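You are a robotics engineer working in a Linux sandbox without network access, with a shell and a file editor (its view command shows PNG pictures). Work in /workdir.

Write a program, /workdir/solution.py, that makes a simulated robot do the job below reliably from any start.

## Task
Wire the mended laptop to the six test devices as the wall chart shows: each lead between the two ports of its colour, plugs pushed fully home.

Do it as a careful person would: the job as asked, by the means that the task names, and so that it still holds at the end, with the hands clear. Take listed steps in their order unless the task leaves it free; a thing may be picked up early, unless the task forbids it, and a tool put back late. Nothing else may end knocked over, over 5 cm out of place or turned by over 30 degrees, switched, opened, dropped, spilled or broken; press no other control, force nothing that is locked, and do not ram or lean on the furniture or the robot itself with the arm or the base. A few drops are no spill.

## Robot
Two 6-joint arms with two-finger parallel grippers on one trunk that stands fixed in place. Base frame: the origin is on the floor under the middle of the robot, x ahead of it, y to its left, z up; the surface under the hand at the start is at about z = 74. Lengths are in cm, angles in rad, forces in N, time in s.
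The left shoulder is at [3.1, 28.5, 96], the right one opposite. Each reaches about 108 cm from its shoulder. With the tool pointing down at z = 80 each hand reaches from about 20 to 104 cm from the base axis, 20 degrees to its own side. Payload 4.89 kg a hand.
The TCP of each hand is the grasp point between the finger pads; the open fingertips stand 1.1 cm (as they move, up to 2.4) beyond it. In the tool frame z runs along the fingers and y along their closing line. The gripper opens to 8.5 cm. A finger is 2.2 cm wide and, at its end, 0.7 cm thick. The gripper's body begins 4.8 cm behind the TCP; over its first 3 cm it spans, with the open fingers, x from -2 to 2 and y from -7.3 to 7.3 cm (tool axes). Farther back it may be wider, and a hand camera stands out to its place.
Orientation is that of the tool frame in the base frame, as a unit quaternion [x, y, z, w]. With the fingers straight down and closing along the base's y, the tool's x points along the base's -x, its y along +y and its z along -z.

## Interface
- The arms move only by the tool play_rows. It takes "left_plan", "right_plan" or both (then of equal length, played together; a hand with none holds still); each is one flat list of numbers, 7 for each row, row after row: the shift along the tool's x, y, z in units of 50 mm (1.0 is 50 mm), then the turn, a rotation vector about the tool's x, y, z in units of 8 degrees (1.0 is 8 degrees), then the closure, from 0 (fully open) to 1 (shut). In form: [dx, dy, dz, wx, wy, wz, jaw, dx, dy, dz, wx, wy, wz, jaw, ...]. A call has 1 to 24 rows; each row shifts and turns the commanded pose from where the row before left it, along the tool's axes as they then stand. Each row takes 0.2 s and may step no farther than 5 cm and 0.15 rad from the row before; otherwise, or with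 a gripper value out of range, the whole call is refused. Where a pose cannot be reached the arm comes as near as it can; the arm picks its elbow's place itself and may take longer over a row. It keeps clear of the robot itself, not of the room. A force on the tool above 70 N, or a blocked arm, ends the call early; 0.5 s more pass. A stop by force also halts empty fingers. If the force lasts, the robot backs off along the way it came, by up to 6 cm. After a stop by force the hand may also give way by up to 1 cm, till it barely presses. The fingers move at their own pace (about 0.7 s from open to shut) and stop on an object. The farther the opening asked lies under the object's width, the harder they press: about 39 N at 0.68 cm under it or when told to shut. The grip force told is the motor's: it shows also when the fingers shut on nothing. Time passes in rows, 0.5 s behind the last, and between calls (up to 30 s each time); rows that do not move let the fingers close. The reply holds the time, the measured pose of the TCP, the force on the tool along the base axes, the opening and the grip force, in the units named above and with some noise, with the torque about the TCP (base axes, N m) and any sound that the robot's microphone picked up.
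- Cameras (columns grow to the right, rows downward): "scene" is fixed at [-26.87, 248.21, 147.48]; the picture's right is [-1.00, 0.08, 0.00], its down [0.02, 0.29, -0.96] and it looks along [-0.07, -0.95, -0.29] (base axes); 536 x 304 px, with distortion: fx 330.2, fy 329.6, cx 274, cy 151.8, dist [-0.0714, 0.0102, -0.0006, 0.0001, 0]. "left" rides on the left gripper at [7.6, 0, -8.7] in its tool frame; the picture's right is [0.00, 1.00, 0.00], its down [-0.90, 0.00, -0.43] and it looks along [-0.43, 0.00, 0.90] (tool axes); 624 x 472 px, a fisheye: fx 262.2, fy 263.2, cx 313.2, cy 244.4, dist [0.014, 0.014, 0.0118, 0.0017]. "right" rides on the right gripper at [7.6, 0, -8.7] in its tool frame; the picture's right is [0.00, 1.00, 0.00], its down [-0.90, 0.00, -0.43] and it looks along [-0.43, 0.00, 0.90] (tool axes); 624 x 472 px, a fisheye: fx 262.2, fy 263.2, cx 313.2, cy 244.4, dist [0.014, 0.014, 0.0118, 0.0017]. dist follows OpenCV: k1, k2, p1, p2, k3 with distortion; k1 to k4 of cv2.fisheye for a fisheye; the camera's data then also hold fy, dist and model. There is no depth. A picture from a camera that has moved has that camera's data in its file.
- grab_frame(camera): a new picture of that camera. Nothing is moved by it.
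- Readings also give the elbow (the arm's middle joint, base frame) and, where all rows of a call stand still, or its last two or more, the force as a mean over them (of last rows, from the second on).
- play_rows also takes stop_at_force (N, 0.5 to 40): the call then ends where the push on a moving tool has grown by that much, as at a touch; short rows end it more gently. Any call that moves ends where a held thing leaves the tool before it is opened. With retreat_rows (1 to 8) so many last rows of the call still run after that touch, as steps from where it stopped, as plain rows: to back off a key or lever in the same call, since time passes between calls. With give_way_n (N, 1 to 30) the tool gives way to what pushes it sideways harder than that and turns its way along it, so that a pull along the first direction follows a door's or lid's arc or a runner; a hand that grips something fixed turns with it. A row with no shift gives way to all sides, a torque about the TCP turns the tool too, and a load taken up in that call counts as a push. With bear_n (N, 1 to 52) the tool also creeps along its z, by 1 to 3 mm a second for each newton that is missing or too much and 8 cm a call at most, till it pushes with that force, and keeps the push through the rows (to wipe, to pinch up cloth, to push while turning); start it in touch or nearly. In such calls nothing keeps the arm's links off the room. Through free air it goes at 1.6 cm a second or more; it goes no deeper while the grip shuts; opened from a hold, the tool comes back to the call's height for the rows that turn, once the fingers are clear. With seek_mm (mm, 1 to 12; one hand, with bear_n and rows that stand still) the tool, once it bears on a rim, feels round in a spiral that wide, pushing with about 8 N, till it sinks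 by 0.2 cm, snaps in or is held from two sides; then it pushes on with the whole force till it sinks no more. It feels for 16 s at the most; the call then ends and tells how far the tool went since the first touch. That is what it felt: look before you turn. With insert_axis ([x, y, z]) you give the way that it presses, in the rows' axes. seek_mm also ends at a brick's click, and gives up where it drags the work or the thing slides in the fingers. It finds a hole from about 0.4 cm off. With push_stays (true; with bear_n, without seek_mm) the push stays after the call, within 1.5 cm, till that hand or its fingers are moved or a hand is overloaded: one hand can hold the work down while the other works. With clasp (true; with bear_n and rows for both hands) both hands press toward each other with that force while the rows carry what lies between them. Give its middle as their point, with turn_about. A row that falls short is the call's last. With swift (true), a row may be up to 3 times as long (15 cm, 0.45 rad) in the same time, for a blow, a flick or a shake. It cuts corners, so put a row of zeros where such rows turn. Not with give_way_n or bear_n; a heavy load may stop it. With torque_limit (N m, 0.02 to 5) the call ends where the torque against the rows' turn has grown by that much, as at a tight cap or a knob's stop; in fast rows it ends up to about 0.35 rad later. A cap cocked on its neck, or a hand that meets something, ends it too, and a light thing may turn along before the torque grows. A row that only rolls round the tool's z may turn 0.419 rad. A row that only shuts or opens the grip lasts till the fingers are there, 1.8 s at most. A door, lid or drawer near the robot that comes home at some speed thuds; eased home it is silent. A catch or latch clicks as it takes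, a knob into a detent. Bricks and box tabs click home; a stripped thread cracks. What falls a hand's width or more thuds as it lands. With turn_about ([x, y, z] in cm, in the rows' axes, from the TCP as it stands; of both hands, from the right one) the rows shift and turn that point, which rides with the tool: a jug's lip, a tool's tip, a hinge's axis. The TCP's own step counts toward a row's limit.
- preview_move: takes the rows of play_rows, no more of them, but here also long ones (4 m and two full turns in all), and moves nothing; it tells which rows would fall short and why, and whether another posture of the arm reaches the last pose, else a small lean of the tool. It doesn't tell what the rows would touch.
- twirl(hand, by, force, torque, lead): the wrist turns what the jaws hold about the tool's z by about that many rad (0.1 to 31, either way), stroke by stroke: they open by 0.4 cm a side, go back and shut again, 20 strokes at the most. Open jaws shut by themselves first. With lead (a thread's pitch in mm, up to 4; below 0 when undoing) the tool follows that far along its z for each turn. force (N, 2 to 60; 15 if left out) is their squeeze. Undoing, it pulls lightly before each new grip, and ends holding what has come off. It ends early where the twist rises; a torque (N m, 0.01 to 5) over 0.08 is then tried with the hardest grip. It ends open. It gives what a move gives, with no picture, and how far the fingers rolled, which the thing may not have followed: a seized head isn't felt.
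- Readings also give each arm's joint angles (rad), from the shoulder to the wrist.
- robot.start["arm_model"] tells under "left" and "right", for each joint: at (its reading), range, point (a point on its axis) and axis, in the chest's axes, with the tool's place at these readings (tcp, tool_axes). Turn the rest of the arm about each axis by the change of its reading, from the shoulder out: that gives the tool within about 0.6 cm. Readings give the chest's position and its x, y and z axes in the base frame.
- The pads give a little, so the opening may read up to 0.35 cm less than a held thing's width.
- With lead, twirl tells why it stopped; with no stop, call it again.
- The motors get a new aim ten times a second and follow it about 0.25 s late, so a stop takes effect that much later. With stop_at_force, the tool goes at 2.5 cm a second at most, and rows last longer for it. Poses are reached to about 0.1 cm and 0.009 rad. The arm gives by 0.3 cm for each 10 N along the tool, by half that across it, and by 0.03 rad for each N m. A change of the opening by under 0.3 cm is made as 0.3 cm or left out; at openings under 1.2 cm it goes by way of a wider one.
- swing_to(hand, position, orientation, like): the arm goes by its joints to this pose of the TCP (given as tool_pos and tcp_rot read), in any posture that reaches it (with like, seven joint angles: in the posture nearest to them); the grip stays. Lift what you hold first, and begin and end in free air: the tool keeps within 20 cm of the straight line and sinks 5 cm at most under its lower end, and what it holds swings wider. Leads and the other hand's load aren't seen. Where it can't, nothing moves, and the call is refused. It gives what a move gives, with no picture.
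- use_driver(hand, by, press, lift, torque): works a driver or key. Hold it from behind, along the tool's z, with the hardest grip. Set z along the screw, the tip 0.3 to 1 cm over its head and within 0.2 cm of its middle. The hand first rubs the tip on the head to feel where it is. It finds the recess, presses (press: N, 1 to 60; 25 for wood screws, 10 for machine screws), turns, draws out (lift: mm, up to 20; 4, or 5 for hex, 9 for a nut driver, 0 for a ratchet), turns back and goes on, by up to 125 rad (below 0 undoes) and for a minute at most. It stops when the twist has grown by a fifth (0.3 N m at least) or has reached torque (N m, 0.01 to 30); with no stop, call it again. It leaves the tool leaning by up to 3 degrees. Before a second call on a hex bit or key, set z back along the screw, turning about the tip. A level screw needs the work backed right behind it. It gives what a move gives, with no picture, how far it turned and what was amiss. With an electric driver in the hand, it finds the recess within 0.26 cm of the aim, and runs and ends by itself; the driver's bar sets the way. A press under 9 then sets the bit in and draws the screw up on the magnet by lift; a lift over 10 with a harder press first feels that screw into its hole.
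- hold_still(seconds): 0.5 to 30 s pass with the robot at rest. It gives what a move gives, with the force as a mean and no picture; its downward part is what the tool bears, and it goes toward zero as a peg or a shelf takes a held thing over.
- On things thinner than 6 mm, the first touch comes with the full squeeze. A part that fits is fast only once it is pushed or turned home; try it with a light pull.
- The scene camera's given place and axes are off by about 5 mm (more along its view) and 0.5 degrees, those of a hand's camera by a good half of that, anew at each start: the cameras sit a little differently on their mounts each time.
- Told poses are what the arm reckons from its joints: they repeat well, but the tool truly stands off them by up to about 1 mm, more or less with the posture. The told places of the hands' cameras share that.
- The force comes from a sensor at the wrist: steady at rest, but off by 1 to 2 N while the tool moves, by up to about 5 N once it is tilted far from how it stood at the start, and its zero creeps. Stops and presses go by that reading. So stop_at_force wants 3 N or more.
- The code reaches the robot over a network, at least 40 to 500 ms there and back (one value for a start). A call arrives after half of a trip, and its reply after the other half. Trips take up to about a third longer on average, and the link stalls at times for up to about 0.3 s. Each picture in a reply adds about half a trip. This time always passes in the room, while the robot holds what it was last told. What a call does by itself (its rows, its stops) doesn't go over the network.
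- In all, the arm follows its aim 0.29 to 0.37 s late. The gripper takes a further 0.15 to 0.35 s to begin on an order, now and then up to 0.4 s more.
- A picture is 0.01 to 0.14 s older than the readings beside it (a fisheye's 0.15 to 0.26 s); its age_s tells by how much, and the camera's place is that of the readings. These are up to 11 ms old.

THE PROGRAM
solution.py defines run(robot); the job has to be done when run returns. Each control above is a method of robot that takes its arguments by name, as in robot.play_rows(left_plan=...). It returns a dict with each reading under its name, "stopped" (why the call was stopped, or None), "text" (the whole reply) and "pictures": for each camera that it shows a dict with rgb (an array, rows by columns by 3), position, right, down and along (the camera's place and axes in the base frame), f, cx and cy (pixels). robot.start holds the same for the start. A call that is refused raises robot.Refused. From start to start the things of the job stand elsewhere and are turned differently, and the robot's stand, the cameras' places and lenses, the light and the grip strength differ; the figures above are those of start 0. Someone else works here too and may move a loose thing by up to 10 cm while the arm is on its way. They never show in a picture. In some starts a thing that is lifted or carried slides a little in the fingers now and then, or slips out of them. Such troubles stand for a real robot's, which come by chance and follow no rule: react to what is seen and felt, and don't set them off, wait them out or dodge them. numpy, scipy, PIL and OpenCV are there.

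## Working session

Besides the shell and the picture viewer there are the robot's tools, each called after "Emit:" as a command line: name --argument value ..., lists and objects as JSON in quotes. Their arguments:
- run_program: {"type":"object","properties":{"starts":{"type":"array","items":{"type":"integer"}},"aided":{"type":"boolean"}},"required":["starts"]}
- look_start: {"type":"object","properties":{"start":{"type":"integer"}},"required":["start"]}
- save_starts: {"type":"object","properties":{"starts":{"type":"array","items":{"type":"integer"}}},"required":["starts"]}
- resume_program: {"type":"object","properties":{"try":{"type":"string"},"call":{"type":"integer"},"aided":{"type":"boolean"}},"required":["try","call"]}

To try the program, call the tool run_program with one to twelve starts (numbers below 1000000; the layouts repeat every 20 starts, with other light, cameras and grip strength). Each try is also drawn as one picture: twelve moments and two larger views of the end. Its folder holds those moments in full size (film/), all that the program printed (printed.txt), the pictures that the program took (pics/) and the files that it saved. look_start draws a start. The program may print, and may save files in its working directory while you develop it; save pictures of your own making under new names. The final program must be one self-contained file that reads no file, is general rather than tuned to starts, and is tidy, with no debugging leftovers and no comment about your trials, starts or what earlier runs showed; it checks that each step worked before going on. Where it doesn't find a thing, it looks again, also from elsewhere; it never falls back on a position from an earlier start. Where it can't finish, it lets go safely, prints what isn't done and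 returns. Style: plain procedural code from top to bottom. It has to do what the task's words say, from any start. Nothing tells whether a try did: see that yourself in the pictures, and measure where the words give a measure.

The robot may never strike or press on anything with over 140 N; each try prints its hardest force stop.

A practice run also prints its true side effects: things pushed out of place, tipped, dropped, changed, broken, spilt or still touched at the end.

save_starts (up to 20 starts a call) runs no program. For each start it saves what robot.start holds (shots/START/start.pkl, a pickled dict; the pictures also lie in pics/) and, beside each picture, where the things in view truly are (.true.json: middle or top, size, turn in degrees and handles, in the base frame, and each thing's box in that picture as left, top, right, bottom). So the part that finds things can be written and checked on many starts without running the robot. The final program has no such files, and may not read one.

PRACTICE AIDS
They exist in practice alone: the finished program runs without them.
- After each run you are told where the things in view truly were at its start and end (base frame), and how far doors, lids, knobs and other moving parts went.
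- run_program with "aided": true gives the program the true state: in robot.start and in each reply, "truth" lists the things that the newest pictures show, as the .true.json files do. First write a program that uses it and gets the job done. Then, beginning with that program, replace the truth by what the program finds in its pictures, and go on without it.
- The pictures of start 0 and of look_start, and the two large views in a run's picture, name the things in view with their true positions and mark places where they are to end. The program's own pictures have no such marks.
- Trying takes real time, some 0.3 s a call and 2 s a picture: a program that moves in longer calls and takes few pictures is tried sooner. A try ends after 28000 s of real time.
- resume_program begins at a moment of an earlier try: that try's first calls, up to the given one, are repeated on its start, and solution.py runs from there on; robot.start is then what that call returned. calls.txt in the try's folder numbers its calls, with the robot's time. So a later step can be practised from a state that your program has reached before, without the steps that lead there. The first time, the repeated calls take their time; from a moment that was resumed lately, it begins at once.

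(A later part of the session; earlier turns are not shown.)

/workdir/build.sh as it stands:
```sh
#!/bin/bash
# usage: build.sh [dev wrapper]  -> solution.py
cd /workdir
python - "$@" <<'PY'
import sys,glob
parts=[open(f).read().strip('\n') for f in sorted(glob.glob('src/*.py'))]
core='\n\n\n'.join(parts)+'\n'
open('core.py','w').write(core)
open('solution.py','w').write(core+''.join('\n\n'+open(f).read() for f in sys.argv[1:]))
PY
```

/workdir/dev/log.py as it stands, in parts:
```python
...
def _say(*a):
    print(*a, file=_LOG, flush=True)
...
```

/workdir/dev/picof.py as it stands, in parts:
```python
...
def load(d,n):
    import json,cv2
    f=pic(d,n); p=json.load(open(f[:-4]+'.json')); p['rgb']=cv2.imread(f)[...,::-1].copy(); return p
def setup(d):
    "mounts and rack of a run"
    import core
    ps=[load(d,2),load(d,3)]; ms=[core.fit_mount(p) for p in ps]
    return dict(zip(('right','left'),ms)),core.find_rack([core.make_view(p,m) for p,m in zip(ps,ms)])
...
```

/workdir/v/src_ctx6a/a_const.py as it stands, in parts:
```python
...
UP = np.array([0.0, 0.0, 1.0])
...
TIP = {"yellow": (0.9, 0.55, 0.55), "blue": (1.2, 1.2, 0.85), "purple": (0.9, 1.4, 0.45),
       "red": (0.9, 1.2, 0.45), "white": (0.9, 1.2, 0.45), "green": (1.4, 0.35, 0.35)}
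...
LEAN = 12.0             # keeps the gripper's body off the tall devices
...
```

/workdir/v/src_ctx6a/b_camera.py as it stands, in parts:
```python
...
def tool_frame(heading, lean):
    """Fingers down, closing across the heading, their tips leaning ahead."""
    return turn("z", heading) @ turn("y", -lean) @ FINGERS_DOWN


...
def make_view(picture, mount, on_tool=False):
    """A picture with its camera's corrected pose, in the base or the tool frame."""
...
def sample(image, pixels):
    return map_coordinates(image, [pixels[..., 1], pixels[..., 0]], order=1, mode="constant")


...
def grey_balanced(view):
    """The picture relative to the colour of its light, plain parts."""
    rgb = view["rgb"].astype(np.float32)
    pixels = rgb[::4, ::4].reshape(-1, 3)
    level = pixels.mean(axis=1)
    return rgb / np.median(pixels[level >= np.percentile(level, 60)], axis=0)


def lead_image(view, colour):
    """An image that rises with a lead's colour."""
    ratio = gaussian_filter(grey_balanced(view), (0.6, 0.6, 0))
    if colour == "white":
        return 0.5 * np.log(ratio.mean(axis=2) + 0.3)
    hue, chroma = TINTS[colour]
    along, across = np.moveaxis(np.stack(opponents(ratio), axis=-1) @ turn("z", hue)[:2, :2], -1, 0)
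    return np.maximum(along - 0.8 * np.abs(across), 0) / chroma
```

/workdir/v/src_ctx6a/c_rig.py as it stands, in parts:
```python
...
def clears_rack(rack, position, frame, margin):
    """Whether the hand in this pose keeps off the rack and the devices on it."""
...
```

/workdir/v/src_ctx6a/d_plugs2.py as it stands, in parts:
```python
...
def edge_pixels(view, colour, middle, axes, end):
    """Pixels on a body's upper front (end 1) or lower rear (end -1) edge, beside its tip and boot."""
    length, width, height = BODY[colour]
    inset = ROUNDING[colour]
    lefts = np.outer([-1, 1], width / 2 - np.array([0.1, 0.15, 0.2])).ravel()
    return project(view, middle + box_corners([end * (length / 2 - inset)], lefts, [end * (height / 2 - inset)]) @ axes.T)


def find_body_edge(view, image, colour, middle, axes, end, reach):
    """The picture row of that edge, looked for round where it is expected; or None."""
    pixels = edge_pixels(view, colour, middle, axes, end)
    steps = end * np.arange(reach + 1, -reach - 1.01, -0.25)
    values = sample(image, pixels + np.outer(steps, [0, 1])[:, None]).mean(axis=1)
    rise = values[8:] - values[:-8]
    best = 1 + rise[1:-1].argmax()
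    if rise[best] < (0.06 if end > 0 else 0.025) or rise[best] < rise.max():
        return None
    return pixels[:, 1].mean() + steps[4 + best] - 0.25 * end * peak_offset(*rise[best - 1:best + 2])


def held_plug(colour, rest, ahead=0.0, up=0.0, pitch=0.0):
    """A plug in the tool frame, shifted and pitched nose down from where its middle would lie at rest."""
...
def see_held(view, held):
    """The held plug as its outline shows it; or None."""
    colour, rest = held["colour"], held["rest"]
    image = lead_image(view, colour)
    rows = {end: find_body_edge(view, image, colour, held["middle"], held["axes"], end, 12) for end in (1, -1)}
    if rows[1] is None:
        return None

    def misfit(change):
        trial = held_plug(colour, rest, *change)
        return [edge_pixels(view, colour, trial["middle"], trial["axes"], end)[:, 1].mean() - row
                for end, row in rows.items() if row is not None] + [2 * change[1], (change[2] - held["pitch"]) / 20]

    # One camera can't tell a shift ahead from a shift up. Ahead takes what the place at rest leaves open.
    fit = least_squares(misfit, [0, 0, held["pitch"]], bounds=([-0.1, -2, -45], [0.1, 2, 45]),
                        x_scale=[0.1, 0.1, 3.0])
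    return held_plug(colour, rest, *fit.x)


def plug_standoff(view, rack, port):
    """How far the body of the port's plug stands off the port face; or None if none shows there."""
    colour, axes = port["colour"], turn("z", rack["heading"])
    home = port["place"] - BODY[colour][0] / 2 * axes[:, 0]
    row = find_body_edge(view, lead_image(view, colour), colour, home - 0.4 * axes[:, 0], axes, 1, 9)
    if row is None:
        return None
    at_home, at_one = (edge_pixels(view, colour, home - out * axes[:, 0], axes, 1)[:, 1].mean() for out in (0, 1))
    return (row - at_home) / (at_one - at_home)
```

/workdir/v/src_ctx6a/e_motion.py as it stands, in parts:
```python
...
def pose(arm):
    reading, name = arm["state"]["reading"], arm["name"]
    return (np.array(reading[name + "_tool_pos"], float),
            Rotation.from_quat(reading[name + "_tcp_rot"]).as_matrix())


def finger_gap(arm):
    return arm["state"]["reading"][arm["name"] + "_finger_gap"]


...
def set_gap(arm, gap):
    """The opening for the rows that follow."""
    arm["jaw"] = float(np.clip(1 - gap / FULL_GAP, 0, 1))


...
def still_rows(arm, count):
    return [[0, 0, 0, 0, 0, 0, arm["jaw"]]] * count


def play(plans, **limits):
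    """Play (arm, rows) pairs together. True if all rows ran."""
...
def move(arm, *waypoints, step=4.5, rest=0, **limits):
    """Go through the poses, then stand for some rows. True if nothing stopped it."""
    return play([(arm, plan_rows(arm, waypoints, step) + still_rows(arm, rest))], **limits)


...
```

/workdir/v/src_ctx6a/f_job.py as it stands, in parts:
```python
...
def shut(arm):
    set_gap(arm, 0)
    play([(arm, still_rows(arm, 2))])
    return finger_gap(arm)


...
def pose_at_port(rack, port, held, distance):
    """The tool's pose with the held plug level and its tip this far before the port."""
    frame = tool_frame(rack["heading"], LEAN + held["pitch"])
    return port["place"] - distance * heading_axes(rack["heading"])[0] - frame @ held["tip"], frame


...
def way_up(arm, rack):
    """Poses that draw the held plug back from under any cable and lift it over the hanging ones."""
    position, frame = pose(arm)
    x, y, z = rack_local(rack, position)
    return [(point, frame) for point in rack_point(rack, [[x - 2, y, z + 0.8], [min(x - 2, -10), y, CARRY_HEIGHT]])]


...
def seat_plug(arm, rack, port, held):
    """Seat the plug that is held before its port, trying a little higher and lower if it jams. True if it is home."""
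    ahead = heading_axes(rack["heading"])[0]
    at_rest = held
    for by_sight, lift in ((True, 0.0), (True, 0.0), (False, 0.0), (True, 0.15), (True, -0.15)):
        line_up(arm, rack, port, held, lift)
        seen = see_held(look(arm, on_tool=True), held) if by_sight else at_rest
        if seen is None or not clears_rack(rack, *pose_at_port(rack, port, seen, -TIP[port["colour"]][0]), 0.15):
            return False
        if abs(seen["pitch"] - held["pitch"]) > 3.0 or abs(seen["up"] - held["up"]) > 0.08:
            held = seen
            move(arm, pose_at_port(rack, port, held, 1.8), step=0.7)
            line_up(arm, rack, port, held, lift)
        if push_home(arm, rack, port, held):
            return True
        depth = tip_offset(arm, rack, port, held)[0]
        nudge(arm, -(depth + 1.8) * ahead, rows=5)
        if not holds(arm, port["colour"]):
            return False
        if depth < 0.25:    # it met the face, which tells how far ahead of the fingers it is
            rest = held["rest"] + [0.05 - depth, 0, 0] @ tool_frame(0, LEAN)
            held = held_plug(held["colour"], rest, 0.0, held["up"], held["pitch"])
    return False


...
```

```bash
cd /workdir && cat dev/picof.py; cat mont.py; python dev/picof.py runs/019_start70 298 308 329 348
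```

```text
import sys,glob,re
def pic(d,n):
    "file of the picture taken by call n"
    calls=[int(m[1]) for l in open(d+'/log.txt') for m in [re.match(r'\s+#(\d+) pic',l)] if m]
    fs=sorted([f for f in glob.glob(d+'/pics/*.png') if '/000_' not in f],key=lambda f:int(f.split('/')[-1].split('_')[0]))
    return fs[calls.index(n)]
if __name__=='__main__':
    d=None; out=[]
    for a in sys.argv[1:]:
        if a.isdigit(): out.append(pic(d,int(a)))
        else: d=a
    print(' '.join(out))
def load(d,n):
    import json,cv2
    f=pic(d,n); p=json.load(open(f[:-4]+'.json')); p['rgb']=cv2.imread(f)[...,::-1].copy(); return p
def setup(d):
    "mounts and rack of a run"
    import core
    ps=[load(d,2),load(d,3)]; ms=[core.fit_mount(p) for p in ps]
    return dict(zip(('right','left'),ms)),core.find_rack([core.make_view(p,m) for p,m in zip(ps,ms)])
def view(d,n,ms):
    import core
    return core.make_view(load(d,n),ms['left' if 'left' in pic(d,n) else 'right'])
def fill(d,n,rack):
    "mark the ports that were filled at call n"
    done=set(); cur=None
    for l in open(d+'/log.txt'):
        if l.startswith(f'  #{n} '): break
        m=re.match(r'> seat_plug.*port\(\w+,([-\d.]+)',l)
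        if m: cur=float(m[1])
        if l.startswith('< seat_plug True'): done.add(cur)
    for p in rack['ports']: p['filled']=p['slot'] in done
import sys,cv2,numpy as np
out=sys.argv[1]; cols=int(sys.argv[2]); sc=float(sys.argv[3]); fs=sys.argv[4:]
crop=None
if fs[0].startswith('crop='): crop=[int(v) for v in fs[0][5:].split(',')]; fs=fs[1:]
ims=[]
for f in fs:
    im=cv2.imread(f)
    if crop: im=im[crop[1]:crop[3],crop[0]:crop[2]]
    im=cv2.resize(im,None,fx=sc,fy=sc,interpolation=cv2.INTER_CUBIC if sc>1 else cv2.INTER_AREA)
    cv2.putText(im,f.split('/')[-1][:-4],(4,14),0,0.5,(0,255,255),1)
    ims.append(im)
H=max(i.shape[0] for i in ims);W=max(i.shape[1] for i in ims)
ims=[cv2.copyMakeBorder(i,0,H-i.shape[0],0,W-i.shape[1],0) for i in ims]
while len(ims)%cols: ims.append(np.zeros_like(ims[0]))
cv2.imwrite(out,np.vstack([np.hstack(ims[i:i+cols]) for i in range(0,len(ims),cols)]))
runs/019_start70/pics/344_right.png runs/019_start70/pics/354_right.png runs/019_start70/pics/377_right.png runs/019_start70/pics/397_right.png
```

```bash
cd /workdir && python mont.py v/m.png 2 3.5 crop=230,170,400,310 $(python dev/picof.py runs/019_start70 298 308 329 348)
```

```text
(no output)
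```

View /workdir/v/m.png

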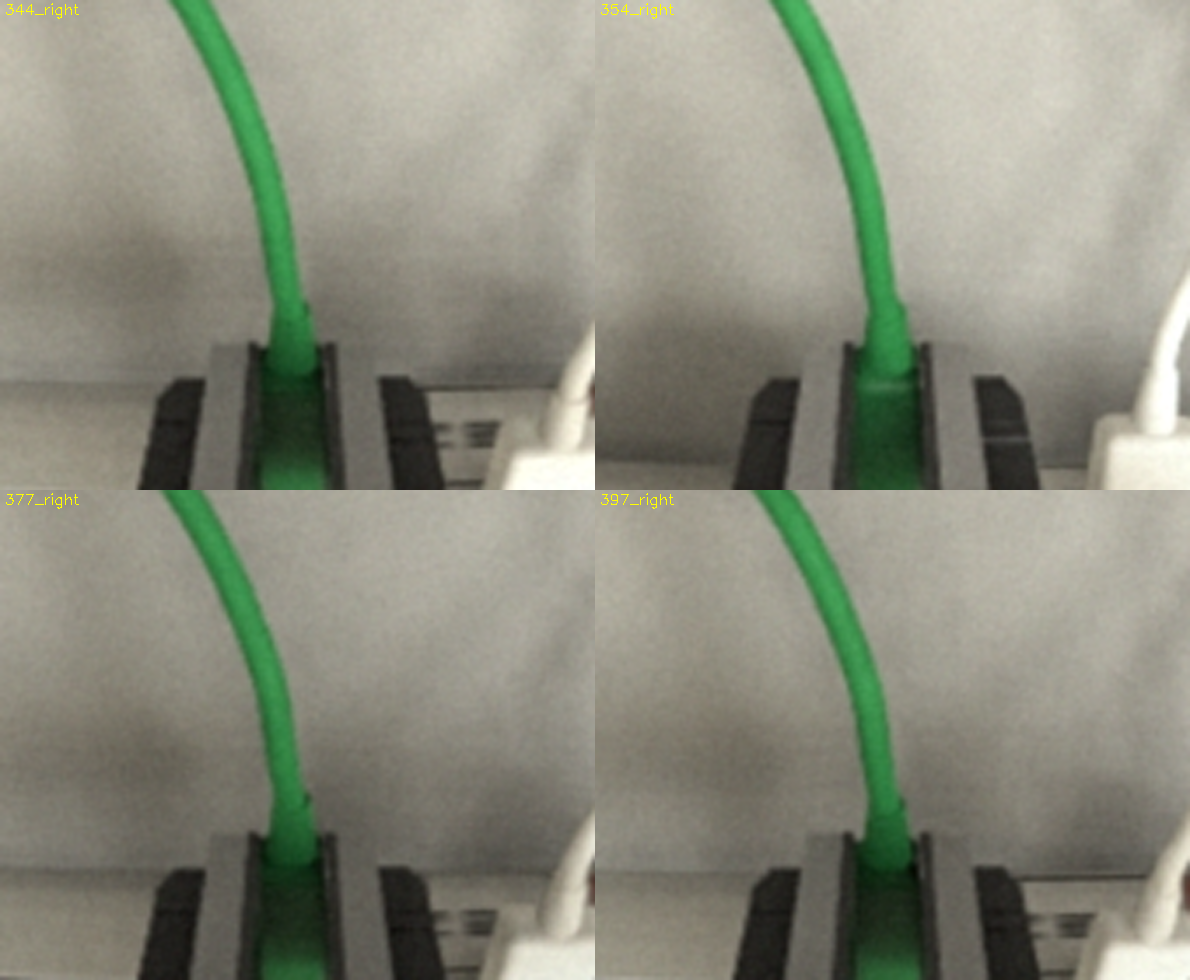

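```bash
cd /workdir && ./build.sh dev/log.py && cat > dev/t_held.py <<'EOF'
import sys; sys.path[:0]=['.','dev']
import numpy as np, core, picof, cv2
np.set_printoptions(precision=3,suppress=True,linewidth=220)
d=sys.argv[1]; colour=sys.argv[2]
ms,rack=picof.setup(d)
ims=[]
for n in map(int,sys.argv[3:]):
    p=picof.load(d,n); hand='left' if 'left' in picof.pic(d,n) else 'right'
    v=core.make_view(p,ms[hand],on_tool=True)
    h0=core.held_plug(colour,np.zeros(3))
    held=core.held_plug(colour,np.array([-3.16,0,2.78])-h0['tip'])
    img=core.lead_image(v,colour)
    im=cv2.resize(p['rgb'][230:400,260:370,::-1],None,fx=4,fy=4,interpolation=cv2.INTER_CUBIC)
    for end in (1,-1):
        px=core.edge_pixels(v,colour,held['middle'],held['axes'],end)
        steps=end*np.arange(13,-13.01,-1)
        vals=core.sample(img,px+np.outer(steps,[0,1])[:,None]).mean(axis=1)
        row=core.find_body_edge(v,img,colour,held['middle'],held['axes'],end,12)
        print(n,end,px[:,1].mean().round(1),row and round(row,1),vals)
        for q in px: cv2.circle(im,(int((q[0]-260+.5)*4),int((q[1]-230+.5)*4)),2,(0,0,255),-1)
        if row: cv2.line(im,(100,int((row-230+.5)*4)),(150,int((row-230+.5)*4)),(255,255,0),1)
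    ims.append(im)
cv2.imwrite('v/m.png',np.hstack(ims))
EOF
python dev/t_held.py runs/019_start70 green 298 329 348
```

```text
298 1 313.0 313.1 [0.    0.    0.    0.001 0.003 0.002 0.    0.001 0.001 0.    0.001 0.028 0.089 0.16  0.228 0.279 0.314 0.329 0.322 0.307 0.294 0.271 0.245 0.218 0.197 0.177 0.155]
298 -1 267.7 260.0 [0.049 0.042 0.044 0.05  0.06  0.074 0.091 0.104 0.11  0.118 0.126 0.137 0.147 0.158 0.171 0.181 0.19  0.197 0.198 0.188 0.174 0.16  0.149 0.146 0.148 0.15  0.149]
329 1 313.0 313.1 [0.    0.    0.003 0.002 0.002 0.001 0.    0.001 0.    0.    0.003 0.034 0.095 0.172 0.244 0.298 0.323 0.324 0.323 0.315 0.298 0.27  0.244 0.222 0.194 0.176 0.163]
329 -1 267.7 259.0 [0.049 0.044 0.045 0.053 0.066 0.082 0.091 0.102 0.114 0.124 0.135 0.147 0.159 0.173 0.187 0.194 0.198 0.199 0.202 0.2   0.189 0.172 0.156 0.151 0.154 0.157 0.157]
348 1 313.0 314.1 [0.001 0.    0.    0.    0.    0.    0.    0.    0.    0.006 0.045 0.114 0.201 0.273 0.317 0.331 0.341 0.338 0.326 0.314 0.294 0.272 0.249 0.221 0.198 0.178 0.158]
348 -1 267.7 270.0 [0.055 0.046 0.043 0.049 0.049 0.05  0.062 0.08  0.092 0.095 0.097 0.108 0.122 0.136 0.151 0.168 0.186 0.201 0.206 0.201 0.187 0.169 0.149 0.127 0.112 0.114 0.122]
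```

View /workdir/v/m.png

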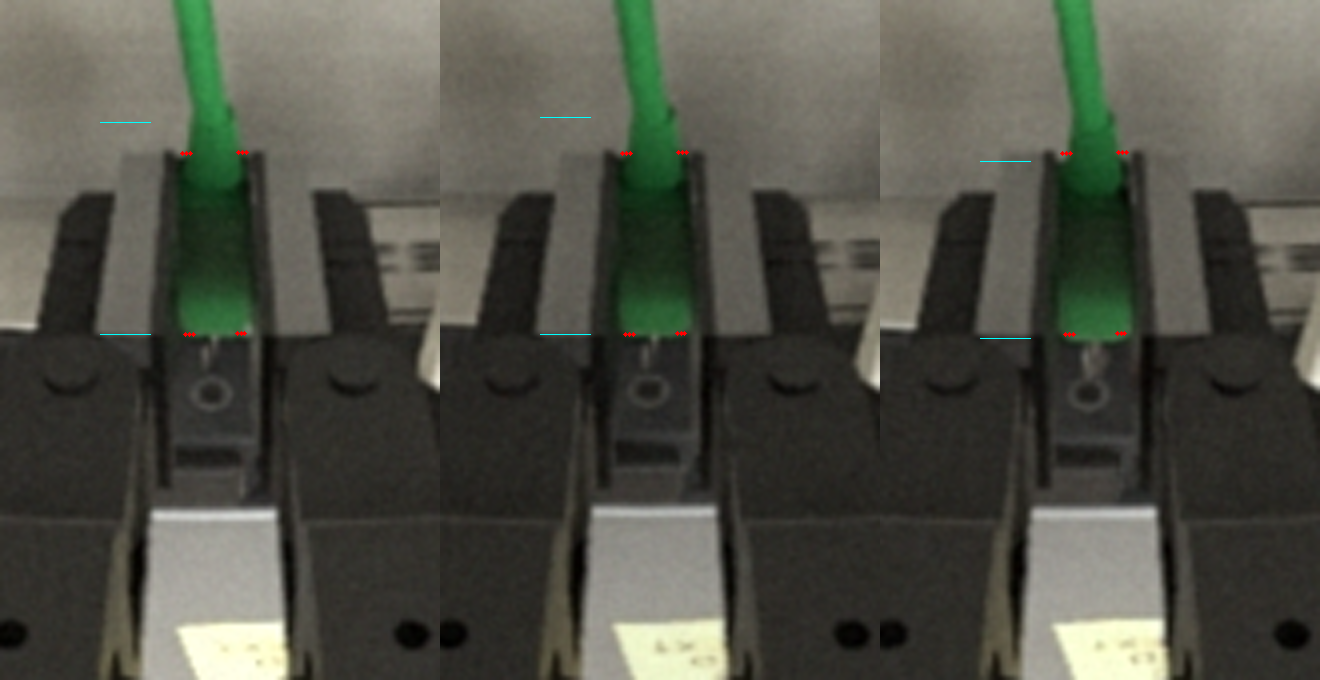

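```bash
cd /workdir && cat > dev/ih_collect.py <<'EOF'
import sys,re,glob,pickle; sys.path[:0]=['.','dev']
import numpy as np, core, picof
from multiprocessing import Pool
def one(d):
    try: ms,rack=picof.setup(d)
    except Exception as e: return []
    L=open(d+'/log.txt').read().split('\n'); out=[]
    for i,l in enumerate(L):
        m=re.match(r'> seat_plug.*port\((\w+),([-\d.]+).*tip=\[(.*?)\],up=0.00,pitch=0.0',l)
        if not m: continue
        n=None; seen=None; ok=None
        for k in L[i+1:]:
            q=re.match(r'\s+#(\d+) pic',k)
            if q and n is None: n=int(q[1])
            if k.startswith('< see_held') and seen is None: seen=k
            if k.startswith('< push_home'): ok='True' in k; break
            if k.startswith('< seat_plug'): break
        if n is None: continue
        hand='left' if 'left' in picof.pic(d,n) else 'right'
        out.append(dict(d=d,n=n,colour=m[1],slot=float(m[2]),tip=np.array(m[3].split(),float),ok=ok,seen=seen,view=core.make_view(picof.load(d,n),ms[hand],on_tool=True)))
    return out
if __name__=='__main__':
    ds=sorted(sum((glob.glob(f'runs/{r}_*') for r in ('012','014','015','016','017','018','019')),[]))
    with Pool(4) as p: R=sum(p.map(one,ds),[])
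    pickle.dump(R,open('v/ih_all.pkl','wb')); print(len(R), sum(r['ok'] is True for r in R))
EOF
nproc; python dev/ih_collect.py
```

```text
2
509 501
```

```bash
cd /workdir && cat > dev/ih_eval.py <<'EOF'
import sys,re,pickle; sys.path[:0]=['.','dev']
import numpy as np, core, cv2
from scipy.ndimage import gaussian_filter
np.set_printoptions(precision=1,suppress=True,linewidth=220)
R=pickle.load(open('v/ih_all.pkl','rb'))
def heldof(r): return core.held_plug(r['colour'],r['tip']-core.held_plug(r['colour'],np.zeros(3))['tip'])
def off(r,img,end):
    h=heldof(r); row=core.find_body_edge(r['view'],img,r['colour'],h['middle'],h['axes'],end,12)
    return np.nan if row is None else row-core.edge_pixels(r['view'],r['colour'],h['middle'],h['axes'],end)[:,1].mean()
if __name__=='__main__':
  for c in core.COLOURS:
    rows=[]
    for r in R:
        if r['colour']!=c: continue
        v=r['view']; img=core.lead_image(v,c)
        g=gaussian_filter(core.grey_balanced(v),(0.6,0.6,0)).mean(axis=2)
        rows.append([off(r,img,1),off(r,img,-1),off(r,img-0.3*g,-1),off(r,img/(g+0.15),-1),off(r,-g,-1),r['ok'] is True,r['n'],int(r['d'].split('start')[1]),int(r['d'][5:8])])
    a=np.array(rows); print(c,len(a))
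    for j,nm in enumerate(('front','rear','rear-g','rear/g','-g')):
        x=a[:,j]-(a[:,0] if j else 0); print('  ',nm,'nan',np.isnan(x).sum(),np.nanpercentile(x,[0,2,10,50,90,98,100]))
    for q in a:
        if not q[5] or abs(q[1]-q[0]-np.nanmedian(a[:,1]-a[:,0]))>2.5: print('      ',q)
EOF
python dev/ih_eval.py
```

```text
yellow 85
   front nan 0 [-1.7 -1.2 -1.  -0.4  0.3  0.9  4.1]
   rear nan 0 [-1.6 -0.7 -0.4  0.1  0.6  1.   2.7]
   rear-g nan 0 [-1.5 -0.6 -0.4  0.1  0.7  1.   2.7]
   rear/g nan 0 [-1.5 -0.6 -0.3  0.2  0.8  1.2  3.5]
   -g nan 44 [-1.3 -1.1 -0.1  1.7  3.3 11.5 11.9]
       [  4.1   6.8   6.8   7.6   7.4   0.  370.    5.   17. ]
blue 84
   front nan 0 [-3.7 -3.4 -2.8 -0.6  0.5  1.4  1.9]
   rear nan 0 [-2.  -1.7 -1.3 -0.5  0.2  0.6  3.5]
   rear-g nan 0 [-2.1 -1.7 -1.4 -0.5  0.2  0.6  3.4]
   rear/g nan 0 [-1.4 -1.3 -1.  -0.3  0.7  1.   4.2]
   -g nan 0 [-2.1 -2.  -1.5 -0.6 -0.   0.5  3.3]
       [ -1.5   2.1   2.    2.7   1.8   1.  333.   13.   18. ]
       [ -1.5  -1.8  -1.8  -1.5  -1.8   0.  253.   70.   19. ]
purple 85
   front nan 1 [-0.7 -0.5 -0.2  0.6  1.5  2.1  3.1]
   rear nan 1 [-2.3 -2.1 -0.8 -0.2  0.5  1.3  2.6]
   rear-g nan 1 [-2.3 -1.8 -0.9 -0.2  0.5  1.3  2.6]
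   rear/g nan 1 [-2.3 -1.5 -0.5  0.1  0.7  1.6  2.7]
   -g nan 5 [-1.5 -1.2 -0.9 -0.2  0.7  1.9 12.1]
       [ -0.2   2.4   2.4   2.5   2.5   1.  221.    2.   12. ]
       [ nan  nan  nan  nan  nan   0. 298.  17.  17.]
red 84
   front nan 0 [-1.2 -1.  -0.7  0.1  0.7  1.5  1.9]
   rear nan 0 [-2.3 -1.4 -0.5  0.   0.5  1.1  1.6]
   rear-g nan 0 [-2.3 -1.4 -0.5  0.   0.5  1.1  1.6]
   rear/g nan 0 [-1.6 -1.  -0.3  0.5  1.   1.8  2.1]
   -g nan 0 [-2.3 -1.5 -0.7 -0.   0.6  1.1  1.7]
       [  1.1  -0.2  -0.2  -0.   -0.3   0.  229.   15.   15. ]
white 84
   front nan 0 [-1.7 -1.3 -0.8  0.1  0.7  1.2  1.4]
   rear nan 0 [-1.6 -1.3 -0.9 -0.2  0.4  0.7  1. ]
   rear-g nan 10 [-1.5 -1.3 -0.9 -0.3  0.3  0.6  0.7]
   rear/g nan 0 [-2.  -1.5 -1.1 -0.4  0.2  0.6  0.7]
   -g nan 78 [12.3 12.3 12.4 12.6 12.8 12.8 12.9]
       [ 0.   0.1 -0.  -0.1  nan  0.  86.   4.  14. ]
green 87
   front nan 0 [-1.9 -1.5 -0.9 -0.1  0.8  1.3  1.6]
   rear nan 0 [-8.6 -3.7 -0.8 -0.2  0.8  2.8  4.9]
   rear-g nan 0 [-1.9 -0.8 -0.5  0.1  0.7  3.1  5.1]
   rear/g nan 0 [-1.1 -0.3  0.1  0.6  1.2  3.7  6.2]
   -g nan 0 [-1.2 -0.8 -0.4  0.1  0.7  3.5  5.1]
       [  1.2   2.8   2.9   3.7   2.9   0.  260.    8.   12. ]
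       [  1.3   5.8   6.5   7.5   6.5   1.  414.    8.   17. ]
       [  1.6   6.5   6.5   6.8   6.4   1.  348.    8.   18. ]
       [  0.1  -7.7   0.3   1.2   0.3   0.  298.   70.   19. ]
       [  0.1  -8.6   0.4   1.2   0.5   0.  329.   70.   19. ]
```

```bash
cd /workdir && grep -n "held t" runs/01[4-9]_*/log.txt | cut -c1-330; awk '/#208 /{f=1} f{print} /#218 /{exit}' runs/019_start62/log.txt | cut -c1-260; grep -h HEARD runs/01[4-9]_*/log.txt | sort | uniq -c
```

```text
runs/019_start62/log.txt:422:  #213 t=481.2 l n=2  p=[64.44  1.94 76.6 ] F=[0.3 0.  0.2] T=[-0.04  0.03  0.  ] gap=2.11 stopped in row 2 (left hand): the held thing left the tool
  #208 t=470.3 l n=8  p=[63.02  2.06 82.61] F=[ 0.9  0.  -0.2] T=[ 0.01  0.13 -0.01] gap=0.0 
  #209 t=473.4 l n=11 {'stop_at_force': 5} p=[64.49  1.93 78.02] F=[ 0.2  0.2 -0.6] T=[-0.05  0.   -0.01] gap=0.0 
  #210 t=475.0 l n=1  p=[64.49  1.94 78.02] F=[ 0.4 -0.2 -0.6] T=[ 0.02  0.03 -0.01] gap=3.0 
  #211 t=476.5 l n=3 {'stop_at_force': 5} p=[64.45  1.93 77.16] F=[-0.2  0.  -0.2] T=[-0.02 -0.05  0.01] gap=3.0 
  #212 t=479.0 l n=10 {'stop_at_force': 3.5} p=[64.46  1.93 76.53] F=[ 0.4  0.4 -0.2] T=[-0.06  0.05  0.  ] gap=3.0 stopped in row 9 (left hand): FORCE
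< come_down -0.01
  #213 t=481.2 l n=2  p=[64.44  1.94 76.6 ] F=[0.3 0.  0.2] T=[-0.04  0.03  0.  ] gap=2.11 stopped in row 2 (left hand): the held thing left the tool
< grip_plug held(purple,tip=[-2.69  0.    2.67],up=0.00,pitch=0.0)
< bare_spot [65.25 12.  ]
> put_down [left, {place: [64.89  1.63], heading: -30.00, lean: 12.00, reverse: 0.00, entry: [64.64  1.2 ], top: 1.35, gap: 3.00, square: True}, [65.25 12.  ]]
  #214 t=488.9 l n=11 {'stop_at_force': 6} p=[64.74 11.97 81.8 ] F=[ 0.3 -0.4 -0.5] T=[0.06 0.   0.02] gap=2.11 
  #215 t=492.4 l n=13 {'stop_at_force': 4} p=[64.81 11.93 76.73] F=[ 0.9 -0.1 -0.5] T=[0.01 0.11 0.02] gap=2.11 
< put_down None
> let_go [left, 1.70]
  #216 t=494.3 l n=2  p=[64.81 11.94 76.72] F=[ 0.7  0.  -0.3] T=[0.01 0.09 0.01] gap=5.47 
  #217 t=499.9 l n=13 {'stop_at_force': 4} p=[62.29 11.95 88.56] F=[ 0.1  0.2 -0.9] T=[-0.03  0.   -0.02] gap=5.47 
< let_go None
< take_plug True
  #218 t=502.0 l n=6  p=[75.65  8.02 98.26] F=[-0.3 -0.6  0.1] T=[ 0.06 -0.03 -0.02] gap=5.47 
    482      HEARD ['heard: snap'] 'snap'
```

```bash
cd /workdir && python - <<'EOF'
import re
def sub(f,a,b):
    s=open(f).read(); assert s.count(a)==1,(f,a,s.count(a)); open(f,'w').write(s.replace(a,b))
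sub('src/b_camera.py','''def lead_image(view, colour):
    """An image that rises with a lead's colour."""''','''def lead_image(view, colour, shaded):
    """An image that rises with a lead's colour and, for a face that lies in shade, with darkness."""''')
sub('src/b_camera.py','''    return np.maximum(along - 0.8 * np.abs(across), 0) / chroma
''','''    return np.maximum(along - 0.8 * np.abs(across), 0) / chroma - 0.3 * shaded * ratio.mean(axis=2)
''')
sub('src/d_plugs2.py','def find_body_edge(view, image, colour, middle, axes, end, reach):','def find_body_edge(view, colour, middle, axes, end, reach):')
sub('src/d_plugs2.py','''    values = sample(image, pixels + np.outer(steps, [0, 1])[:, None]).mean(axis=1)
''','''    values = sample(lead_image(view, colour, shaded=end < 0), pixels + np.outer(steps, [0, 1])[:, None]).mean(axis=1)
''')
sub('src/d_plugs2.py','''    image = lead_image(view, colour)
    rows = {end: find_body_edge(view, image, colour,''','''    rows = {end: find_body_edge(view, colour,''')
sub('src/d_plugs2.py','find_body_edge(view, lead_image(view, colour), colour, home','find_body_edge(view, colour, home')
sub('src/f_job.py','''        if seen is None or not clears_rack(rack, *pose_at_port(rack, port, seen, -TIP[port["colour"]][0]), 0.15):
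            return False
''','''        if seen is None:
            return False
        if not clears_rack(rack, *pose_at_port(rack, port, seen, -TIP[port["colour"]][0]), 0.15):
            continue
''')
EOF
./build.sh dev/log.py && cat > dev/ih_eval2.py <<'EOF'
import sys,pickle; sys.path[:0]=['.','dev']
import numpy as np, core
from ih_eval import R,heldof
np.set_printoptions(precision=2,suppress=True,linewidth=220)
for c in core.COLOURS:
    a=[]
    for r in R:
        if r['colour']==c:
            s=core.see_held(r['view'],heldof(r))
            if s: a.append([s['pitch'],s['up']])
    a=np.array(a); print(c,len(a),np.percentile(a[:,0],[0,2,10,50,90,98,100]),np.percentile(a[:,1],[0,2,10,50,90,98,100]))
EOF
python dev/ih_eval2.py; cat build.sh
```

```text
yellow 85 [-2.4  -0.77 -0.31  0.4   1.63  2.04  4.68] [-0.05 -0.03 -0.02 -0.01  0.    0.    0.17]
blue 84 [-4.3  -3.28 -2.42 -0.63  0.56  1.61  7.65] [-0.33 -0.27 -0.19 -0.01  0.    0.01  0.02]
purple 84 [-3.83 -2.98 -1.38 -0.48  0.53  1.97  5.21] [-0.04 -0.02 -0.    0.    0.02  0.05  0.12]
red 84 [-3.57 -2.11 -0.76  0.06  1.39  1.71  3.01] [-0.07 -0.03 -0.01 -0.    0.    0.02  0.05]
white 84 [-2.38 -1.66 -1.18 -0.23  0.64  1.27  1.47] [-0.08 -0.05 -0.01  0.    0.01  0.01  0.01]
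green 87 [-3.3  -1.37 -0.73  0.12  1.72  6.15  9.43] [-0.06 -0.04 -0.02 -0.    0.    0.01  0.01]
#!/bin/bash
# usage: build.sh [dev wrapper]  -> solution.py
cd /workdir
python - "$@" <<'PY'
import sys,glob
parts=[open(f).read().strip('\n') for f in sorted(glob.glob('src/*.py'))]
core='\n\n\n'.join(parts)+'\n'
open('core.py','w').write(core)
open('solution.py','w').write(core+''.join('\n\n'+open(f).read() for f in sys.argv[1:]))
PY
```

```bash
cd /workdir && cat > dev/drop.py <<'EOF'
# ---- development stress: drop plugs in mid-carry, and misjudge where they sit in the fingers
_CAP = 2600
_RNG = np.random.default_rng(int(_time.time()) % 1000)
_HIT = set()
_carry, _grip = carry, grip_plug
def carry(arm, rack, port, held):
    if port['slot'] not in _HIT and _RNG.random() < 0.5:
        _HIT.add(port['slot'])
        staging, level = pose_at_port(rack, port, held, 7.0)
        move(arm, *way_up(arm, rack), step=2.0, stop_at_force=8)
        p, f = pose(arm); s = _RNG.uniform(0.1, 1.0)
        g = f @ Rotation.from_rotvec(s * Rotation.from_matrix(f.T @ level).as_rotvec()).as_matrix()
        move(arm, (p + s * (staging + 1.4 * UP - p), g), step=2.0, stop_at_force=8)
        _say('! DROP', port['colour'], round(s, 2))
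        set_gap(arm, finger_gap(arm) + 0.8); play([(arm, still_rows(arm, 3))]); shut(arm)
        _say('< carry False')
        return False
    return _carry(arm, rack, port, held)
_seat = seat_plug
def seat_plug(arm, rack, port, held):
    if port['slot'] not in _HIT and _RNG.random() < 0.7:
        _HIT.add(port['slot'])
        d = [_RNG.uniform(-0.25, 0.25), 0, _RNG.uniform(0.0, 0.45)]
        _say('! SLIDE', port['colour'], np.array(d))
        held = held_plug(held['colour'], held['rest'] + d @ tool_frame(0, LEAN))
    return _seat(arm, rack, port, held)
EOF
./build.sh dev/log.py dev/drop.py && python -c "import solution" && rm -f log.txt; cat dev/story.py
```

```text
"compact story of runs"
import sys,re
for d in sys.argv[1:]:
    out=[]; n=t=0; views=0; ctx=''; fmax=0
    for l in open(d+'/log.txt'):
        m=re.match(r'\s+#(\d+) pic',l)
        if m: n=m[1]; views+=1
        m=re.match(r'\s+#(\d+) t=([\d.]+).*F=\[([^\]]*)\]',l)
        if m:
            t=m[2]
            if 'FORCE' in l and ctx in('let_go','put_down'): out.append('snag' if ctx=='let_go' else '.')
            elif l.rstrip().split('gap=')[1].count(' ')>1 and 'FORCE' not in l: out.append('STOP#'+m[1]+'['+l.split('gap=')[1][5:45].strip()+']')
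        if l.startswith('> '): ctx=l.split()[1]
        elif l.startswith(('< let_go','< put_down','< pull_free')): ctx=''
        if l.startswith('< find_ends') and views>1: out.append(f'views{views}#{n}')
        if l.startswith(('> wire_port','< let_go','< find_ends','< look_closely')): views=0
        if l.startswith('< plan_grip {') and 'square: False' in l: out[-1]+='(fetch)'
        if l.startswith('< look_closely') and ctx!='pull_free':
            m=re.search(r'plug\((\w+),[^\]]*\],(-?\d+),trust=([\d.]+)',l)
            out.append(f'| {m[1][:3]}'+(f'@{m[2]}°' if abs(int(m[2]))>60 else '')+(f'?{m[3]}#{n}' if float(m[3])<.6 else '') if m else f'| LOST#{n}')
        elif l.startswith('> take_plug'):
            out[-1]+='>'+('lane' if not l.strip().endswith('None]') else re.search(r'port\(\w+,([-\d]+)',l)[1])
        elif l.startswith('> pull_free'): out.append(f'PULL#{n}')
        elif l.startswith('< come_down') and float(l.split()[2])>.25: out.append(f'land{l.split()[2]}')
        elif l.startswith('< see_held'):
            m=re.search(r'up=(.*),pitch=(.*)\)',l)
            if not m: out.append(f'UNSEEN#{n}')
            elif abs(float(m[1]))>.08 or abs(float(m[2]))>4: out.append(f'({m[1]},{m[2]}°#{n})')
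        elif l.startswith('   pressed'):
            last=l.split()[3]
            if l.split()[1]!='22' and l.split()[1]!='16': out.append('hard')
        elif l.startswith('< push_home False'): out.append(f'JAM{last}#{n}')
        elif l.startswith(('< plan_grip None','< grip_plug None','< carry False','< seat_plug False','< press_again False','< pull_free False','!')): out.append('-'.join(l.split()[1:3]).upper()+f'#{n}')
        elif l.startswith('   repress'):
            x=float(l.split('[')[1].split()[0])
            if abs(x)>.2: out.append(f'REPRESS{x}#{n}')
        elif 'HEARD' in l and "'snap'" not in l: out.append(l.split()[-1].upper()+f'#{n}')
        elif l.startswith('< standoffs'):
            v=eval(l[12:])
            if any(x is None or abs(x)>.22 for x in v): out.append(f'standoffs{v}#{n}')
    print(d[5:],f't={t}',' '.join(out), '**'+open(d+'/printed.txt').read().strip()[-200:].replace('\n',' '))
```

Emit:
run_program --starts '[100,103,106,111]'

```text
start 100: the program ran to its end; ended at 1472 s after 691 calls; force stops 0; side effects: none; picture: runs/020_start100/film.png
truly, at the start (base frame, cm): yellow lead middle [49.7, 21.4, 74.3]; yellow plug middle [62.5, 23.6, 74.5], turned -65.0 degrees; yellow plug middle [59.8, 29.6, 74.5], turned -65.0 degrees; blue lead middle [52.5, 0.0, 74.4]; blue plug middle [65.3, -3.2, 74.7], turned -94.0 degrees; blue plug middle [65.2, 3.0, 74.6], turned -87.0 degrees; purple lead middle [49.3, 11.3, 74.4]; purple plug middle [61.2, 8.3, 74.5], turned -87.0 degrees; purple plug middle [62.5, 14.3, 74.5], turned -83.0 degrees; red lead middle [47.0, -25.2, 74.3]; red plug middle [60.0, -24.5, 74.5], turned -101.0 degrees; red plug middle [58.7, -30.9, 74.5], turned -101.0 degrees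; white lead middle [55.3, -6.3, 74.3]; white plug middle [67.7, -10.3, 74.5], turned -120.0 degrees; white plug middle [64.1, -15.8, 74.5], turned -121.0 degrees; green lead middle [49.2, -43.4, 74.3]
truly, at the end (base frame, cm): yellow lead middle [61.4, 15.0, 76.5]; yellow plug middle [71.7, 1.0, 78.3], turned -90.0 degrees; yellow plug middle [71.7, 29.5, 78.2], turned -90.0 degrees; blue lead middle [59.8, 5.1, 75.8]; blue plug middle [72.0, -3.0, 78.3], turned -90.0 degrees; blue plug middle [72.0, 13.0, 78.3], turned -90.0 degrees; purple lead middle [61.1, 7.5, 76.3]; purple plug middle [71.7, -7.0, 78.3], turned -90.0 degrees; purple plug middle [71.7, 21.2, 78.3], turned -90.0 degrees; red lead middle [61.1, -25.1, 76.3]; red plug middle [71.7, -11.0, 78.3], turned -90.0 degrees; red plug middle [71.7, -39.2, 78.3], turned -90.0 degrees; white lead middle [59.6, -22.9, 75.8]; white plug middle [71.7, -15.0, 78.2], turned -90.0 degrees; white plug middle [71.7, -31.0, 78.3], turned -90.0 degrees; green lead middle [61.3, -33.3, 76.4]

start 103: the program ran to its end; ended at 1281 s after 650 calls; force stops 0; side effects: none; picture: runs/020_start103/film.png
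truly, at the start (base frame, cm): yellow lead middle [51.5, 29.6, 74.3]; yellow plug middle [64.1, 26.1, 74.5], turned -91.0 degrees; yellow plug middle [64.2, 32.7, 74.5], turned -91.0 degrees; blue lead middle [51.3, 2.8, 74.3]; blue plug middle [63.8, -1.0, 74.6], turned -95.0 degrees; blue plug middle [64.4, 5.5, 74.6], turned -94.0 degrees; purple lead middle [46.9, 13.6, 74.3]; purple plug middle [58.7, 9.8, 74.5], turned -94.0 degrees; purple plug middle [60.1, 16.0, 74.5], turned -91.0 degrees; red lead middle [55.2, -23.9, 74.3]; red plug middle [67.9, -21.2, 74.5], turned -93.0 degrees; red plug middle [67.6, -27.8, 74.5], turned -93.0 degrees; white lead middle [53.1, -9.2, 74.3]; white plug middle [65.4, -4.7, 74.5], turned -85.0 degrees; white plug middle [66.0, -11.3, 74.5], turned -85.0 degrees; green lead middle [53.6, -46.9, 74.3]
truly, at the end (base frame, cm): yellow lead middle [61.2, 20.2, 76.4]; yellow plug middle [71.7, 6.0, 78.3], turned -90.0 degrees; yellow plug middle [71.7, 34.5, 78.3], turned -90.0 degrees; blue lead middle [59.8, 10.2, 75.8]; blue plug middle [72.0, 2.0, 78.3], turned -90.0 degrees; blue plug middle [72.0, 18.0, 78.3], turned -90.0 degrees; purple lead middle [61.2, 12.1, 76.3]; purple plug middle [71.7, -2.0, 78.3], turned -90.0 degrees; purple plug middle [71.7, 26.2, 78.3], turned -90.0 degrees; red lead middle [61.1, -20.1, 76.4]; red plug middle [71.7, -6.0, 78.3], turned -90.0 degrees; red plug middle [71.7, -34.2, 78.3], turned -90.0 degrees; white lead middle [59.7, -18.0, 75.8]; white plug middle [71.7, -10.0, 78.3], turned -90.0 degrees; white plug middle [71.7, -26.0, 78.3], turned -90.0 degrees; green lead middle [61.3, -28.3, 76.4]

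start 106: the program ran to its end; ended at 1554 s after 755 calls; force stops 0; side effects: none; picture: runs/020_start106/film.png
truly, at the start (base frame, cm): yellow lead middle [60.4, 37.0, 74.3]; yellow plug middle [72.8, 33.2, 74.5], turned -93.0 degrees; yellow plug middle [73.1, 39.8, 74.5], turned -93.0 degrees; blue lead middle [60.9, 12.0, 74.3]; blue plug middle [73.4, 7.6, 74.6], turned -95.0 degrees; blue plug middle [74.0, 14.1, 74.6], turned -95.0 degrees; purple lead middle [56.7, 22.1, 74.3]; purple plug middle [69.1, 18.3, 74.5], turned -92.0 degrees; purple plug middle [69.4, 24.9, 74.5], turned -92.0 degrees; red lead middle [60.7, -17.9, 74.3]; red plug middle [73.0, -13.6, 74.5], turned -85.0 degrees; red plug middle [73.5, -20.1, 74.5], turned -85.0 degrees; white lead middle [54.8, -7.7, 74.3]; white plug middle [66.4, -1.9, 74.5], turned -78.0 degrees; white plug middle [67.8, -8.3, 74.5], turned -78.0 degrees; green lead middle [53.4, -35.0, 74.3]
truly, at the end (base frame, cm): yellow lead middle [66.2, 25.3, 76.4]; yellow plug middle [76.7, 11.0, 78.3], turned -90.0 degrees; yellow plug middle [76.7, 39.5, 78.3], turned -90.0 degrees; blue lead middle [64.8, 15.0, 75.8]; blue plug middle [77.0, 7.0, 78.3], turned -90.0 degrees; blue plug middle [77.0, 23.0, 78.3], turned -90.0 degrees; purple lead middle [66.2, 18.2, 76.3]; purple plug middle [76.7, 3.0, 78.3], turned -90.0 degrees; purple plug middle [76.7, 31.2, 78.3], turned -90.0 degrees; red lead middle [66.1, -15.1, 76.4]; red plug middle [76.7, -1.0, 78.3], turned -90.0 degrees; red plug middle [76.7, -29.2, 78.3], turned -90.0 degrees; white lead middle [64.7, -12.9, 75.8]; white plug middle [76.7, -5.0, 78.2], turned -90.0 degrees; white plug middle [76.7, -21.0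, 78.3], turned -90.0 degrees; green lead middle [66.3, -23.2, 76.4]

start 111: the program ran to its end; ended at 1302 s after 646 calls; force stops 0; side effects: none; picture: runs/020_start111/film.png
truly, at the start (base frame, cm): yellow lead middle [55.0, 30.1, 74.3]; yellow plug middle [67.9, 31.7, 74.5], turned -68.0 degrees; yellow plug middle [65.4, 37.9, 74.5], turned -68.0 degrees; blue lead middle [54.4, 4.7, 74.3]; blue plug middle [65.7, -2.0, 74.6], turned -106.0 degrees; blue plug middle [67.6, 4.4, 74.6], turned -106.0 degrees; purple lead middle [48.9, 11.4, 74.4]; purple plug middle [61.5, 13.2, 74.6], turned -64.0 degrees; purple plug middle [59.4, 19.6, 74.5], turned -65.0 degrees; red lead middle [45.5, -21.3, 74.3]; red plug middle [58.2, -18.1, 74.5], turned -91.0 degrees; red plug middle [58.1, -24.7, 74.5], turned -91.0 degrees; white lead middle [55.3, -12.9, 74.3]; white plug middle [67.6, -10.1, 74.5], turned -85.0 degrees; white plug middle [68.2, -16.7, 74.5], turned -85.0 degrees; green lead middle [52.7, -31.4, 74.3]
truly, at the end (base frame, cm): yellow lead middle [61.2, 20.2, 76.4]; yellow plug middle [71.7, 6.0, 78.3], turned -90.0 degrees; yellow plug middle [71.7, 34.5, 78.3], turned -90.0 degrees; blue lead middle [59.8, 9.9, 75.8]; blue plug middle [72.0, 2.0, 78.3], turned -90.0 degrees; blue plug middle [72.0, 18.0, 78.3], turned -90.0 degrees; purple lead middle [61.1, 12.8, 76.3]; purple plug middle [71.7, -2.0, 78.3], turned -90.0 degrees; purple plug middle [71.7, 26.2, 78.3], turned -90.0 degrees; red lead middle [61.1, -20.2, 76.4]; red plug middle [71.7, -6.0, 78.3], turned -90.0 degrees; red plug middle [71.7, -34.2, 78.3], turned -90.0 degrees; white lead middle [59.7, -17.2, 75.9]; white plug middle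 [71.7, -10.0, 78.2], turned -90.0 degrees; white plug middle [71.7, -26.0, 78.3], turned -90.0 degrees; green lead middle [61.3, -29.1, 76.3]
```

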